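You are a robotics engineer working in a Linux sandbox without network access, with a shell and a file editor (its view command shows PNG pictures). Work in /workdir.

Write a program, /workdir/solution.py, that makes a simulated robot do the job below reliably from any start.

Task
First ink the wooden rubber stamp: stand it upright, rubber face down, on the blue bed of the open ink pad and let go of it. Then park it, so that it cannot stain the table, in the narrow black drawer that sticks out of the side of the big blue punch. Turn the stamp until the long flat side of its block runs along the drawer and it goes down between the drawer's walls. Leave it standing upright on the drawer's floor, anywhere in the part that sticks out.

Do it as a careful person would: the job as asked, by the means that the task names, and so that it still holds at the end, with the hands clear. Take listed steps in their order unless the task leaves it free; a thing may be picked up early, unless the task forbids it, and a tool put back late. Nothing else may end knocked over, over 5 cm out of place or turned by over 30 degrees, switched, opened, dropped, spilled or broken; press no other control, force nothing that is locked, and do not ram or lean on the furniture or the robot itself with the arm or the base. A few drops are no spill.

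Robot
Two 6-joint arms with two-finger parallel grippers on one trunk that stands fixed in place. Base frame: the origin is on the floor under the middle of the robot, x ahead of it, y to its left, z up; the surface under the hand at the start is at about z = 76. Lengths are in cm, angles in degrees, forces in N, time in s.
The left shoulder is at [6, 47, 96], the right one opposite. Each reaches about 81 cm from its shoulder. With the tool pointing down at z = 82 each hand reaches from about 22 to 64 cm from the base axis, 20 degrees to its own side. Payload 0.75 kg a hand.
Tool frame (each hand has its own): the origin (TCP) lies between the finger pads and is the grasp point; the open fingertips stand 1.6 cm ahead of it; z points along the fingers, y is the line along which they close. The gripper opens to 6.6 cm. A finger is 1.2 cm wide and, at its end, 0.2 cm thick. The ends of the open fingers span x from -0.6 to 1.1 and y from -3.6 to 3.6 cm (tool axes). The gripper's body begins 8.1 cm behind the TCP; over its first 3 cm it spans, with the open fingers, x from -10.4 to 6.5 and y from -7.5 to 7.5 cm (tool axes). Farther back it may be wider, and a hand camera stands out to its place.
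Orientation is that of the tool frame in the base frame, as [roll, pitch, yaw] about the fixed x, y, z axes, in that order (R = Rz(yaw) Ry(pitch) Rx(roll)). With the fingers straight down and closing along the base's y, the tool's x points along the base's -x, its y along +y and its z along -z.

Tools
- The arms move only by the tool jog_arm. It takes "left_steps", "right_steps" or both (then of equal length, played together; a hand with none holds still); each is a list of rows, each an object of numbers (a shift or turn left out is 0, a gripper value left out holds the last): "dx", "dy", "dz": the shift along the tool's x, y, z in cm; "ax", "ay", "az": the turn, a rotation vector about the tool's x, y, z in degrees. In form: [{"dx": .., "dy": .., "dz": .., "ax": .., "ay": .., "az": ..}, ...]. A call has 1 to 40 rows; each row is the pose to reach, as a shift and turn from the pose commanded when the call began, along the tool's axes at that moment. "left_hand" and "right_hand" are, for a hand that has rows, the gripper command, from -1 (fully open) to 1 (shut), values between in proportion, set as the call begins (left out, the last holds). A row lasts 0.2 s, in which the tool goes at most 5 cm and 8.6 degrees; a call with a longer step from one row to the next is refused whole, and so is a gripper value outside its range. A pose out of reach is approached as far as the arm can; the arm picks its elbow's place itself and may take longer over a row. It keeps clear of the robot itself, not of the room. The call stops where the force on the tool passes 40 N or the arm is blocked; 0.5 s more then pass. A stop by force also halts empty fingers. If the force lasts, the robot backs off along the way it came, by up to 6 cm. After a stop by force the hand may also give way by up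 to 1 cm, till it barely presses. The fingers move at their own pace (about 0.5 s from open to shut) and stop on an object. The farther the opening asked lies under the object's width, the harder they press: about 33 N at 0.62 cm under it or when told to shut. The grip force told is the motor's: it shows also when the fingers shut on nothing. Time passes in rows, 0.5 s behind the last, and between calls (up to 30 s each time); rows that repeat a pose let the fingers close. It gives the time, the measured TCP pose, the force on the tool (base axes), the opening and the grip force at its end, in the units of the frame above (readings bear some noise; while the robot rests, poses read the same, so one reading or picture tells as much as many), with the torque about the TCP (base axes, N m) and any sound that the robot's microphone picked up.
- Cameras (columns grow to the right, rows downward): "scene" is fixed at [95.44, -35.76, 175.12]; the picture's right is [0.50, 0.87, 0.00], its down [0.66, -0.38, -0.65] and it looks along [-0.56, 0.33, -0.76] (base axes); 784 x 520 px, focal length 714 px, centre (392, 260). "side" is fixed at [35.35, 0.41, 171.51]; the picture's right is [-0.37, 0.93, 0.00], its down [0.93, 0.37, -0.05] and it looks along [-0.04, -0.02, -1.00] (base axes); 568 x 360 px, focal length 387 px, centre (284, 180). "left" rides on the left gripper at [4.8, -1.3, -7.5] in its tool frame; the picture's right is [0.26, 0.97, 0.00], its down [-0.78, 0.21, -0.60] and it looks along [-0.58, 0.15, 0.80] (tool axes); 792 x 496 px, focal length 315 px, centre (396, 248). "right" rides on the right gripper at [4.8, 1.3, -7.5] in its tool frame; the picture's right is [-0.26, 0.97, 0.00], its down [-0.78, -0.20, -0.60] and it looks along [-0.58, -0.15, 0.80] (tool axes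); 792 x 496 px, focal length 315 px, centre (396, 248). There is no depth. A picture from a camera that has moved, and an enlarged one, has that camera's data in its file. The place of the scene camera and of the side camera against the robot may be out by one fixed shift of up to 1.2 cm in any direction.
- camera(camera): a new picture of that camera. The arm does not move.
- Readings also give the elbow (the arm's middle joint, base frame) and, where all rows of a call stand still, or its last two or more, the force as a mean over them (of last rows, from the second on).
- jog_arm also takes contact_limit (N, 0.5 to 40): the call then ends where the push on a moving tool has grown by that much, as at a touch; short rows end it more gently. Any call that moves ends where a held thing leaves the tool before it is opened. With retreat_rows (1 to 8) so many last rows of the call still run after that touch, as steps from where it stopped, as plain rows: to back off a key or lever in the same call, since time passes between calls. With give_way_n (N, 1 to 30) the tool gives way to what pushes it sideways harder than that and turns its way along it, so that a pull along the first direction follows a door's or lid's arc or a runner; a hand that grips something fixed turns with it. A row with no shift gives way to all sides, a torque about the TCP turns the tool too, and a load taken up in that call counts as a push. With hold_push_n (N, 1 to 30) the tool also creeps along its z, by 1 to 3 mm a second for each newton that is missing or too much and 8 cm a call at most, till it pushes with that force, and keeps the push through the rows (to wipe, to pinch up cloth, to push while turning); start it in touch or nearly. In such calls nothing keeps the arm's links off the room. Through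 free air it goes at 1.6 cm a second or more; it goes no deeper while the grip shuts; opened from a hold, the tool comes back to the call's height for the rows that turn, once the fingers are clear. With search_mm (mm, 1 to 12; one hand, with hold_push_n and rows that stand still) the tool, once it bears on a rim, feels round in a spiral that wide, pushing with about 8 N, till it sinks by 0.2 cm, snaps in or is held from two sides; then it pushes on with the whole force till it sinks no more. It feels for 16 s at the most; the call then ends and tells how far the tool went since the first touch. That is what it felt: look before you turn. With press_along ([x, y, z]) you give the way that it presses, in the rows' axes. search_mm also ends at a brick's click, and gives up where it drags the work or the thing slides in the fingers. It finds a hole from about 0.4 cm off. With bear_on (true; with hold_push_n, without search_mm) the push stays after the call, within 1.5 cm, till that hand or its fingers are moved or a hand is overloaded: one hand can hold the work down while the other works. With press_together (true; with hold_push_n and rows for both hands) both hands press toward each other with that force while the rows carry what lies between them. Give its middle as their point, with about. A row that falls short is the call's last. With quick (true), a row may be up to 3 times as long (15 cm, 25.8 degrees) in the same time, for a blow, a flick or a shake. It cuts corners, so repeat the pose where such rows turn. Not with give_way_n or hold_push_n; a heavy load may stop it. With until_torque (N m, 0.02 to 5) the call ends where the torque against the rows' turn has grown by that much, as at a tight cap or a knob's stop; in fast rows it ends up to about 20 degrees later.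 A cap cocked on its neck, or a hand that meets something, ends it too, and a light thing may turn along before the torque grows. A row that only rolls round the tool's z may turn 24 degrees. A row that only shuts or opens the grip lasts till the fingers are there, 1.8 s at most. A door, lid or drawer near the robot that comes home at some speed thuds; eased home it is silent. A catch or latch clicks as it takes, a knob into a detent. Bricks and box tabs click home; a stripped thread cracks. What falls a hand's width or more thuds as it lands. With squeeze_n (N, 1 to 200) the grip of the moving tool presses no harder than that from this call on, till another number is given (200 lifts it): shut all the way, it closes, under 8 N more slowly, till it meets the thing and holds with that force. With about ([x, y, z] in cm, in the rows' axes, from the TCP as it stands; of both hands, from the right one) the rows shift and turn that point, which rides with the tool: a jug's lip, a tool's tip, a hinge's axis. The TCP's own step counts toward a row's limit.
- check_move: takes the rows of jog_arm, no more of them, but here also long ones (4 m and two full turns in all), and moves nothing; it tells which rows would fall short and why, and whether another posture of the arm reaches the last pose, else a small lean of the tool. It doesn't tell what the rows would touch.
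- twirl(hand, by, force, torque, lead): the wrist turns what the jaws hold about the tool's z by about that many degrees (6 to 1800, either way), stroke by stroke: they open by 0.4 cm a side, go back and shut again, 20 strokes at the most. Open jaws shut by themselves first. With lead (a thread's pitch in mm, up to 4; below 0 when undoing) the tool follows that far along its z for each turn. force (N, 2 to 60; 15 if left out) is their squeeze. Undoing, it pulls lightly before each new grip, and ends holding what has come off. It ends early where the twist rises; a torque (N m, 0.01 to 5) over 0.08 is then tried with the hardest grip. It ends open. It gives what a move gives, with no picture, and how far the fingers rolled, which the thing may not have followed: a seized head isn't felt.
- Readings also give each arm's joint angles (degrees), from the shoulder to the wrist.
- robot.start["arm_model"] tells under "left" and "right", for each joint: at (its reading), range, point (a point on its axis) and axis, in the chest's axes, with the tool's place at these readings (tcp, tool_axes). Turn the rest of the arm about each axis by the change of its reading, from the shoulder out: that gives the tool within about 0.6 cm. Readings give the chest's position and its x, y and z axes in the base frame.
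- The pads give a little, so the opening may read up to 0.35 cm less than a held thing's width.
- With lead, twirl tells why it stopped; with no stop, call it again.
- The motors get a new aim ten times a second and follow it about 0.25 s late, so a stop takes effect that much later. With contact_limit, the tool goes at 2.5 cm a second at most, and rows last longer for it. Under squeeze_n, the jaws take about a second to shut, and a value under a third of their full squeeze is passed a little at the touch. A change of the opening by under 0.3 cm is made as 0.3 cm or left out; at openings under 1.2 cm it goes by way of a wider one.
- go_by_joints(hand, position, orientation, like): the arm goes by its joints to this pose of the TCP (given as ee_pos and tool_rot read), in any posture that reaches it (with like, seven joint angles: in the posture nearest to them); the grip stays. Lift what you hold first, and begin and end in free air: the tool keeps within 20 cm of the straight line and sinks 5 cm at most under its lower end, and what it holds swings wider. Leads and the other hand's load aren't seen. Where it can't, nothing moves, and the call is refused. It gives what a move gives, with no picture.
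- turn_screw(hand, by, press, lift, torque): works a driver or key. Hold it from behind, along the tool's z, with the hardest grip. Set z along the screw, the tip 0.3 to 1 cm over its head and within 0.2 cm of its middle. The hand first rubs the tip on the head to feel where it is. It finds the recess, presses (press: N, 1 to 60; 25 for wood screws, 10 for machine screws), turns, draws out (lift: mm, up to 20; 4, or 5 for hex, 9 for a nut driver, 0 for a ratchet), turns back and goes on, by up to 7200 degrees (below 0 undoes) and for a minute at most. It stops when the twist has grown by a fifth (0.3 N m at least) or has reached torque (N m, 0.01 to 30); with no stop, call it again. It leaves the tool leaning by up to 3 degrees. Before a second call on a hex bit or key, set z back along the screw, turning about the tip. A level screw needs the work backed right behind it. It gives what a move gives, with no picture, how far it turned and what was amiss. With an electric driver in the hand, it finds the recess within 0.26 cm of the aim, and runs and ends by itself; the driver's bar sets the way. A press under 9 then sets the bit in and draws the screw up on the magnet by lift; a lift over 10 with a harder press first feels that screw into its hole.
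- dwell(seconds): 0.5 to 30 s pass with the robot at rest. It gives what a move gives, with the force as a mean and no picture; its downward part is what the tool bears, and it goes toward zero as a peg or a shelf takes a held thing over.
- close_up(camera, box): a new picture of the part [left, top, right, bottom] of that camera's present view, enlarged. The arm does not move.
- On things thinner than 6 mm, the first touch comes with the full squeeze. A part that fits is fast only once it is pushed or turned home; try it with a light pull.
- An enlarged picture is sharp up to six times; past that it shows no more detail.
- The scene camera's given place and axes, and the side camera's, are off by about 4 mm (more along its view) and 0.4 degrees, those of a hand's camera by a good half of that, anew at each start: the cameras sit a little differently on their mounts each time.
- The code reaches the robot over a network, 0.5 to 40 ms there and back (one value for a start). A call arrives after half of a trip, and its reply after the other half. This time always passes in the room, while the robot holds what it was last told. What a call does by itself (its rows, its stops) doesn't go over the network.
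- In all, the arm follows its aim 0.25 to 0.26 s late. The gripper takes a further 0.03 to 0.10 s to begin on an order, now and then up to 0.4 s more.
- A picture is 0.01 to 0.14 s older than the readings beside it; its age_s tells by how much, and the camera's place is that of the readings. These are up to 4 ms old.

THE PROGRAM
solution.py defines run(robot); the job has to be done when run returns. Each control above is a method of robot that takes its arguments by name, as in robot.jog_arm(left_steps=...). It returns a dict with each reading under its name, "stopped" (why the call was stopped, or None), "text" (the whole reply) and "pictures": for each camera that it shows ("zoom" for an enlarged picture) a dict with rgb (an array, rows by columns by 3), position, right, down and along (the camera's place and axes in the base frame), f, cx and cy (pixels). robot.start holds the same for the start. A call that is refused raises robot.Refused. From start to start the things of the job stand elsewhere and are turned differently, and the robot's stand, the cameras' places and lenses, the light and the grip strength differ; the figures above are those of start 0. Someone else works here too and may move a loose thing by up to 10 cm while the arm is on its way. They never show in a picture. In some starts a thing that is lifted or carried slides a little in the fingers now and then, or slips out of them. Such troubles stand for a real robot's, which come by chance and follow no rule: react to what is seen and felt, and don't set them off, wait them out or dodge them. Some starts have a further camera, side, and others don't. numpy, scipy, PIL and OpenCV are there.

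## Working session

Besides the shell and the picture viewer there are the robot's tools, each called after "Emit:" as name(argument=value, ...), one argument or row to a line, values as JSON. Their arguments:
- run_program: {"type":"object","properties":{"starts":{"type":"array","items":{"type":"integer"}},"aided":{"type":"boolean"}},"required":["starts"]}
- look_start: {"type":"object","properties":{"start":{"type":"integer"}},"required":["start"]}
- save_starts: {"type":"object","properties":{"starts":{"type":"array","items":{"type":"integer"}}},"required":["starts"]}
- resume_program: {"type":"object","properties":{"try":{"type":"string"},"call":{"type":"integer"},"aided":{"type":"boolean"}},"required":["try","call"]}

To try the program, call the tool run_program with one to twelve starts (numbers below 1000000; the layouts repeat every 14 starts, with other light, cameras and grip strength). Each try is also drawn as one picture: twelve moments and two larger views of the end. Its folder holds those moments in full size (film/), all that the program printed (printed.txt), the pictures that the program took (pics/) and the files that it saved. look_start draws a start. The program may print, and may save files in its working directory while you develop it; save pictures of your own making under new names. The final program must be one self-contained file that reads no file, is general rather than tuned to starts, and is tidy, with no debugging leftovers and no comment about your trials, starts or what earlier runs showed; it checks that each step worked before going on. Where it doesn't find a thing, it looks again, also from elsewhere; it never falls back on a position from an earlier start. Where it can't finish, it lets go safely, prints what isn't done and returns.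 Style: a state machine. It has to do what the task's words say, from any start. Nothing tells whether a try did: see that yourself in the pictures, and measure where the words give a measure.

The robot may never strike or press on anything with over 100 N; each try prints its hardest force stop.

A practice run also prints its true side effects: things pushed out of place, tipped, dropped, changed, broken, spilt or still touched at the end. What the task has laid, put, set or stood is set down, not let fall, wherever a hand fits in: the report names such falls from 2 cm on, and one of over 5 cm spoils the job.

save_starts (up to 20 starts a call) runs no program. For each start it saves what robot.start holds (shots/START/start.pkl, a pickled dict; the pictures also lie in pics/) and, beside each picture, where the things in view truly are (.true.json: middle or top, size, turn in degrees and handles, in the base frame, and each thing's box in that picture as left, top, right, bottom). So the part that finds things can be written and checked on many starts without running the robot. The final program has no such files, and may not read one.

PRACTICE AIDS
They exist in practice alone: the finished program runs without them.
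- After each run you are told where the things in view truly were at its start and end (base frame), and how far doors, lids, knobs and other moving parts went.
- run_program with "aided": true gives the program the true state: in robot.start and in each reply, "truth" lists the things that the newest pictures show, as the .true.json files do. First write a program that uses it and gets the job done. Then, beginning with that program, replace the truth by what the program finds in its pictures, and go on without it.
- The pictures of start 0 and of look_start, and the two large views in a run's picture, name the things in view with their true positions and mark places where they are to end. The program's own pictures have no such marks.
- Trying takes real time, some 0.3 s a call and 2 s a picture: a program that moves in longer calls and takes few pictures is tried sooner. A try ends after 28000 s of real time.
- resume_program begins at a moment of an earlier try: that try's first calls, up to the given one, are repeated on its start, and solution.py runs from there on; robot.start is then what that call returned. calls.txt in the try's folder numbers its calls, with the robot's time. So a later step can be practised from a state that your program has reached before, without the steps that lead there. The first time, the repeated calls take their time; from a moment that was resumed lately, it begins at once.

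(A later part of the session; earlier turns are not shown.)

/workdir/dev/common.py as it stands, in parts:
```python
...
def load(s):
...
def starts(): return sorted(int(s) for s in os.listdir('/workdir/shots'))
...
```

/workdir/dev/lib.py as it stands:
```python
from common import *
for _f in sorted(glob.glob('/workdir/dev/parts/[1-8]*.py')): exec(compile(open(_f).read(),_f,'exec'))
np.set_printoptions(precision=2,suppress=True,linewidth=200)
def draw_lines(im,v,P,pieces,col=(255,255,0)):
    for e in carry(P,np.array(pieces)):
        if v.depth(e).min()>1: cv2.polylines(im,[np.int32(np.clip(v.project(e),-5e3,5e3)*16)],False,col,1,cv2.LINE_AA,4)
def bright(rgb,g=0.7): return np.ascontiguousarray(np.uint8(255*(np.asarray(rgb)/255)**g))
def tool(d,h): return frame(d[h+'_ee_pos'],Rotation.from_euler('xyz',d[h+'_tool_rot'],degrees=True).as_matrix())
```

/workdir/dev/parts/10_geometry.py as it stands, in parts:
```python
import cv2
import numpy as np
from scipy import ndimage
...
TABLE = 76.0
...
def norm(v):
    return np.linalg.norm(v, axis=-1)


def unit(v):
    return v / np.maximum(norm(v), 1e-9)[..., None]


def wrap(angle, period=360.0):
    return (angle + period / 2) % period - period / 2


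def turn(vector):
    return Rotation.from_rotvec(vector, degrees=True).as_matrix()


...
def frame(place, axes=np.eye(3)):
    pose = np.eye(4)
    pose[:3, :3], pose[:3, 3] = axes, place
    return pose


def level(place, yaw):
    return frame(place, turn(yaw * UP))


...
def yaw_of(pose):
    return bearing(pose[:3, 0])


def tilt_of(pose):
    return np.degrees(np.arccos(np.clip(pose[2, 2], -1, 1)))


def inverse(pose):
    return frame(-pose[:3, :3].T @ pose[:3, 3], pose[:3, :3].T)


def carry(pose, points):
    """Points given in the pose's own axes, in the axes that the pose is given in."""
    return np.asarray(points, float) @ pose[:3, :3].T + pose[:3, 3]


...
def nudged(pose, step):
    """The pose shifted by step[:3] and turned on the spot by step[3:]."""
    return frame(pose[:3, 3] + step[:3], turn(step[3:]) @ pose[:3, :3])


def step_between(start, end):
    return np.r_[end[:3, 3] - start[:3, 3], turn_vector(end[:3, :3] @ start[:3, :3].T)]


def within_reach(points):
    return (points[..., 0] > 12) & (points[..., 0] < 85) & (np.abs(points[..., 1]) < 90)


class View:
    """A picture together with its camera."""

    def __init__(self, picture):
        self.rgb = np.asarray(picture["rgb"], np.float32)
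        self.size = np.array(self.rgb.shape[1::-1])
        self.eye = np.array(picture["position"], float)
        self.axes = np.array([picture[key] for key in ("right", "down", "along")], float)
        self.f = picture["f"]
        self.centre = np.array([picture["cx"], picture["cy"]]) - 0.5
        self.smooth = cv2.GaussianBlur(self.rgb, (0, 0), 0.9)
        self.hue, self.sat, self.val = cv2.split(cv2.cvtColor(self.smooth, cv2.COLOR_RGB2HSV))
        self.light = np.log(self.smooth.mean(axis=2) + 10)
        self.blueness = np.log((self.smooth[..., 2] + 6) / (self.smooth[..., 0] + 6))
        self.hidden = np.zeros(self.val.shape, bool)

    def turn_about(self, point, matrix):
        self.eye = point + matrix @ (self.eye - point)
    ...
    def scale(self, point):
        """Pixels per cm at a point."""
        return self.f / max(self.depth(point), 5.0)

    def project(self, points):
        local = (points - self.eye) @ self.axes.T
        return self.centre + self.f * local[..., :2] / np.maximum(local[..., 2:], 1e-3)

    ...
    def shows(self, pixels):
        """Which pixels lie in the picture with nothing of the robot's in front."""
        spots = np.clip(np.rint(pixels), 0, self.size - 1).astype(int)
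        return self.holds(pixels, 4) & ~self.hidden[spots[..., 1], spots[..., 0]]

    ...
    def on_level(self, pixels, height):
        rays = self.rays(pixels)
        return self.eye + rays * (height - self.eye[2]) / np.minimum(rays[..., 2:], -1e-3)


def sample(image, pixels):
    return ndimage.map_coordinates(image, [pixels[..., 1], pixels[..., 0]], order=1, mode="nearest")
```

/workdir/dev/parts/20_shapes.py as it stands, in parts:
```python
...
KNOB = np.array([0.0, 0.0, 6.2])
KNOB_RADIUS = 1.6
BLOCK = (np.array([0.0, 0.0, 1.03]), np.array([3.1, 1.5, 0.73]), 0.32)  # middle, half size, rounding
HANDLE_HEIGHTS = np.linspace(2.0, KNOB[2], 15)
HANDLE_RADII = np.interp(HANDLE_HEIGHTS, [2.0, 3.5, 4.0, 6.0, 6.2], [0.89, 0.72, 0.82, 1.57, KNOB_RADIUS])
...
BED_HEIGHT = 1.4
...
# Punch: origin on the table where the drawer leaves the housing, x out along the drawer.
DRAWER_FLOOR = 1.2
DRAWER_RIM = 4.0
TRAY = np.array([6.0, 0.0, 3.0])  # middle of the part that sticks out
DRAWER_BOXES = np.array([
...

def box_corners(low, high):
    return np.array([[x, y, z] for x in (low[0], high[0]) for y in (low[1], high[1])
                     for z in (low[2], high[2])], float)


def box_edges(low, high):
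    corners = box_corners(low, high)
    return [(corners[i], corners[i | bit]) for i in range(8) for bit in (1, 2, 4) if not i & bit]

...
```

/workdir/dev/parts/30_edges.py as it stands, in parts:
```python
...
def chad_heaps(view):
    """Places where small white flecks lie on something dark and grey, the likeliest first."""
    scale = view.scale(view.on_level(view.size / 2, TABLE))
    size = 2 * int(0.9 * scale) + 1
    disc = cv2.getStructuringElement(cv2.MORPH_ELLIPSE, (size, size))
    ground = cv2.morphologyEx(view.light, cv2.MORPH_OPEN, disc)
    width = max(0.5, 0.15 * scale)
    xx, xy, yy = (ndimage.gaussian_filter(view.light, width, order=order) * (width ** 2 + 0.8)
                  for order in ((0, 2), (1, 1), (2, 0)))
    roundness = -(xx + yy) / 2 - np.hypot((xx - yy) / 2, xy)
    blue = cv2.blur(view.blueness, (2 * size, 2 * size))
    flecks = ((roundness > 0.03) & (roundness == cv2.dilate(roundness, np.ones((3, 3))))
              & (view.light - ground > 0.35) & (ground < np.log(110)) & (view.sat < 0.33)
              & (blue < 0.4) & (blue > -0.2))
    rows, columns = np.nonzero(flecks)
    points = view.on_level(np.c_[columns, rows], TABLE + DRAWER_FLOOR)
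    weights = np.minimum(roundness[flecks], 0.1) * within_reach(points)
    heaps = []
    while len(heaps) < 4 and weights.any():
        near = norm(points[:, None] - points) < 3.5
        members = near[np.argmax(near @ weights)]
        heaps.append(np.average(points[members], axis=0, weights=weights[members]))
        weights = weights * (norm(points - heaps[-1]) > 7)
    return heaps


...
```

```bash
cd /workdir/dev; mkdir -p old; cp -r parts old/parts_v1
python3 - <<'E'
import re
p='/workdir/dev/parts/20_shapes.py'; s=open(p).read()
s=s.replace('''KNOB_RADIUS = 1.6
''','''KNOB_RADIUS = 1.6
WAIST = np.array([0.0, 0.0, 3.3])
''')
s=s.replace('''DRAWER_FLOOR = 1.2
DRAWER_RIM = 4.0
''','''CHAD_HEIGHT = 1.2
''')
s=s.replace('''def box_corners(low, high):
    return np.array([[x, y, z] for x in (low[0], high[0]) for y in (low[1], high[1])
                     for z in (low[2], high[2])], float)


def box_edges(low, high):
    corners = box_corners(low, high)
''','''def grid(xs, ys, zs):
    return np.array([[x, y, z] for x in xs for y in ys for z in zs], float)


def box_edges(low, high):
    corners = grid(*zip(low, high))
''')
s=s.rstrip('\n')+'''


# gaps: by how much rays miss it; pivot: what it turns about in a fit; filling: points all over it.
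Shape = namedtuple("Shape", "gaps pivot filling")
STAMP_SHAPE = Shape(rays_past_stamp, KNOB, np.vstack([
    grid(np.linspace(-2.6, 2.6, 7), (-1, 0, 1), (1.2, 1.6)), grid([0], [0], HANDLE_HEIGHTS),
    KNOB + grid(*[(-0.7, 0, 0.7)] * 3)]))
BED_SHAPE = Shape(rays_past_bed, np.zeros(3), grid(np.linspace(-4.6, 4.6, 16), np.linspace(-2.7, 2.7, 10), [0]))
FACE = grid((-3.1, 3.1), (-1.5, 1.5), [0])


def lowest_of(stamp):
    return min(carry(stamp, FACE)[:, 2].min(), carry(stamp, KNOB)[2] - KNOB_RADIUS)


def is_upright(stamp):
    return tilt_of(stamp) < 10


'''
open(p,'w').write(s)
p='/workdir/dev/parts/30_edges.py'; s=open(p).read()
s=s.replace('DRAWER_FLOOR','CHAD_HEIGHT')
open(p,'w').write(s)
p='/workdir/dev/parts/10_geometry.py'; s=open(p).read()
s=s.replace('import cv2\n','from collections import namedtuple\n\nimport cv2\n',1)
open(p,'w').write(s)
E
cat > parts/35_outlines.py <<'E'
# ---------------------------------------------------------------------------
# Seeing coloured things (the stamp, the pad's bed) by their outlines.
# ---------------------------------------------------------------------------

# mask: the pixels of a colour; contrast: an image that falls off at their rim.
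Colour = namedtuple("Colour", "mask contrast")


def without_specks(mask):
    return cv2.morphologyEx(mask.astype(np.uint8), cv2.MORPH_OPEN, np.ones((3, 3))) > 0


def wood(view):
    mask = (view.hue > 16) & (view.hue < 44) & (view.sat > 0.26) & (view.val > 28)
    return Colour(without_specks(mask), view.smooth[..., 0] - view.smooth[..., 2])


def ink(view):
    mask = (view.hue > 215.5) & (view.hue < 238) & (view.sat > 0.4) & (view.val > 55)
    return Colour(without_specks(mask), view.smooth[..., 2] - view.smooth[..., 1])


class Outline:
    """The rays that graze a patch of colour."""

    def __init__(self, view, colour, patch):
        self.view, self.mask = view, colour.mask
        self.middle = np.argwhere(patch).mean(axis=0)[::-1]
        contours = cv2.findContours(patch.astype(np.uint8), cv2.RETR_EXTERNAL, cv2.CHAIN_APPROX_NONE)[0]
        pixels = np.concatenate(contours)[:, 0].astype(float)
        pixels = pixels[view.shows(pixels)]
        pixels = pixels[::1 + len(pixels) // 160]
        slope = np.gradient(cv2.GaussianBlur(patch.astype(np.float32), (0, 0), 2))
        outward = -unit(np.c_[sample(slope[1], pixels), sample(slope[0], pixels)])
        offsets = np.arange(-3, 4.1, 0.5)
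        profile = sample(colour.contrast, pixels[:, None] + offsets[:, None] * outward[:, None])
        drop = np.maximum(profile[:, :-2] - profile[:, 2:], 0) ** 4 + 1e-9
        self.rays = view.rays(pixels + outward * (drop @ offsets[1:-1] / drop.sum(axis=1))[:, None])


def outlines(view, colour, height, areas):
    """Outlines of the patches whose area in square cm, taken at that height, lies within areas."""
    _, labels, stats, middles = cv2.connectedComponentsWithStats(colour.mask.astype(np.uint8))
    found = []
    for label in 1 + np.argsort(-stats[1:, cv2.CC_STAT_AREA])[:12]:
        pixels = stats[label, cv2.CC_STAT_AREA]
        place = view.on_level(middles[label], height)
        if pixels > 60 and within_reach(place) and areas[0] < pixels / view.scale(place) ** 2 < areas[1]:
            found.append(Outline(view, colour, labels == label))
    return [outline for outline in found if len(outline.rays) >= 20][:3]


def pixels_near(view, shape, pose, margin):
    """The pixels within margin of a shape at that pose."""
    coarse = view.size // 4
    pixels = np.stack(np.meshgrid(*(4 * np.arange(count) + 1.5 for count in coarse)), axis=-1)
    rays = view.rays(pixels.reshape(-1, 2))
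    gaps = shape.gaps(carry(inverse(pose), view.eye), rays @ pose[:3, :3])
    return cv2.resize(gaps.reshape(coarse[::-1]), tuple(view.size.tolist())) < margin


class Fit:
    """The pose near a guess at which a shape fills an outline.

    sigma is how far the pose may lie from the guess (shift, then turn), doubt the same for the
    result. shown is the part of the shape that is in view. rating is 1 where the shape explains
    the whole outline and has the right colour all over.
    """

    def __init__(self, outline, shape, guess, sigma):
        view, rays = outline.view, outline.rays
        sigma = np.maximum(np.asarray(sigma, float), 1e-3)
        pose = guess = guess @ frame(shape.pivot)
        distance = norm(pose[:3, 3] - view.eye)
        fine = 0.03 + 0.6 / view.scale(pose[:3, 3])

        def gaps(at):
            eye = carry(inverse(at), view.eye)
            return shape.gaps(eye + shape.pivot, rays @ at[:3, :3]) * distance / norm(eye)

        for width in np.r_[np.geomspace(1.0, fine, 9), [fine] * 4]:
            gap = gaps(pose)
            slopes = np.zeros((len(gap), 6))
            for axis in np.flatnonzero(sigma > 1e-3):
                slopes[:, axis] = (gaps(nudged(pose, 0.01 * np.eye(6)[axis])) - gap) / 0.01
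            # A ray inside the shape may graze something in front of it, so it counts less.
            weights = (1 + (gap / width) ** 2) ** np.where(gap > 0, -0.5, -1.5)
            weights *= 30 / max(len(gap), 60) / min(width, 0.25) ** 2
            normal = slopes.T @ (slopes * weights[:, None]) + np.diag(sigma ** -2)
            pull = slopes.T @ (gap * weights) + step_between(guess, pose) / sigma ** 2
            step = -np.linalg.solve(normal, pull)
            pose = nudged(pose, step / max(1, norm(step[:3]) / 1.5, norm(step[3:]) / 15))
        gap = gaps(pose)
        self.pose = pose @ frame(-shape.pivot)
        self.doubt = np.sqrt(np.diag(np.linalg.inv(normal)))
        filling = view.project(carry(self.pose, shape.filling))
        columns, rows = np.rint(filling[view.shows(filling)]).astype(int).T
        self.shown = len(rows) / len(filling)
        self.share = np.mean(np.abs(gap) < 2 * fine) - np.mean(gap > 4 * fine)
        self.cover = outline.mask[rows, columns].sum() / max(len(rows), 1)
        self.rating = self.share * self.cover


def best_of(fits, least):
    return max((fit for fit in fits if fit.rating > least), key=lambda fit: fit.rating, default=None)


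def follow(view, colour, shape, guess, sigma, least=0.4):
    """The Fit of a thing that should be near the guess, or None."""
    near = pixels_near(view, shape, guess, 1 + 2 * max(sigma[:3]))
    _, labels, stats, _ = cv2.connectedComponentsWithStats((colour.mask & near).astype(np.uint8))
    patch = (labels > 0) & (stats[labels, cv2.CC_STAT_AREA] > 0.7 * view.scale(guess[:3, 3]) ** 2)
    if not patch.any():
        return None
    outline = Outline(view, colour, patch)
    return best_of([Fit(outline, shape, guess, sigma)] if len(outline.rays) >= 20 else [], least)


def find_bed(view, least):
    """The Fit of the pad's bed, wherever it is, or None."""
    height = TABLE + BED_HEIGHT
    sigma = np.r_[5, 5, view.slack, 60]
    fits = [Fit(outline, BED_SHAPE, level(view.on_level(outline.middle, height), yaw), sigma)
            for outline in outlines(view, ink(view), height, (8, 120)) for yaw in range(0, 180, 45)]
    return best_of([fit for fit in fits if fit.shown > 0.55], least)


def find_stamp(view, least, support=TABLE):
    """The Fit of the stamp, standing or lying on a surface of about that height, or None."""
    found = outlines(view, wood(view), support + WAIST[2], (4, 110))

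    def fits(tipping, height, yaws, slack):
        return [Fit(outline, STAMP_SHAPE, level(view.on_level(outline.middle, support + height), yaw)
                    @ frame(np.zeros(3), turn(tipping)) @ frame(-WAIST), np.r_[5, 5, slack, 60])
                for outline in found for yaw in yaws]

    standing = best_of(fits([0, 0, 0], WAIST[2], range(0, 180, 45), view.slack), least)
    to_beat = standing.rating + 0.2 if standing else max(least, 0.5)
    if to_beat > 0.9:
        return standing
    yaws, slack = range(0, 360, 45), view.slack + [0, 8, 8]
    return best_of(fits([89, 0, 0], 1.55, yaws, slack) + fits([0, 108, 0], 2.5, yaws, slack), to_beat) or standing


E
python3 - <<'E'
p='/workdir/dev/parts/10_geometry.py'; s=open(p).read()
s=s.replace('''    """A picture together with its camera."""
''','''    """A picture together with its camera.

    hidden marks what the hand and its load cover; slack is how far the camera may be out in its
    height and in its two tilts.
    """
''')
s=s.replace('''        self.hidden = np.zeros(self.val.shape, bool)
''','''        self.hidden = np.zeros(self.val.shape, bool)
        self.slack = np.zeros(3)
''')
open(p,'w').write(s)
E
cat > t_find.py <<'E'
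from lib import *
import sys,time
from multiprocessing import Pool
def one(s):
    d,T=load(s); out=[]
    for c in ('scene','side'):
        v=View(d['pictures'][c]); t=time.time()
        f=find_stamp(v,0.3); b=find_bed(v,0.2)
        st=T['rubber stamp']; pd=T['ink pad_top']
        out.append((s,c,'stamp',None if f is None else (norm(f.pose[:2,3]-st['centre'][:2]),abs(wrap(yaw_of(f.pose)-st['yaw'],180)),tilt_of(f.pose),f.share,f.cover,f.shown,f.rating)))
        out.append((s,c,'bed',None if b is None else (norm(b.pose[:2,3]-pd['top'][:2]),abs(wrap(yaw_of(b.pose)-pd['yaw'],180)),0,b.share,b.cover,b.shown,b.rating)))
    return out
R=sum(Pool(2).map(one,starts()),[])
for k in('stamp','bed'):
    A=np.array([r[3] for r in R if r[2]==k and r[3]]); print(k,len(A),np.percentile(A,[0,5,50,95,100],axis=0))
for r in R:
    if r[3] is None or r[3][0]>2.5 or r[3][1]>8 or r[3][2]>5 or r[3][-1]<0.7: print(r[:3],None if r[3] is None else np.array(r[3]))
E
export OMP_NUM_THREADS=1 OPENBLAS_NUM_THREADS=1; time python3 t_find.py
```

```text
Traceback (most recent call last):
  File "/workdir/dev/t_find.py", line 1, in <module>
    from lib import *
  File "/workdir/dev/lib.py", line 2, in <module>
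    for _f in sorted(glob.glob('/workdir/dev/parts/[1-8]*.py')): exec(compile(open(_f).read(),_f,'exec'))
                                                                 ~~~~^^^^^^^^^^^^^^^^^^^^^^^^^^^^^^^^^^^^
  File "/workdir/dev/parts/60_job.py", line 5, in <module>
    SPOT_IN_DRAWER = np.array([6.3, 0.0, DRAWER_FLOOR])
                                         ^^^^^^^^^^^^
NameError: name 'DRAWER_FLOOR' is not defined

real	0m0.398s
user	0m0.321s
sys	0m0.049s
```

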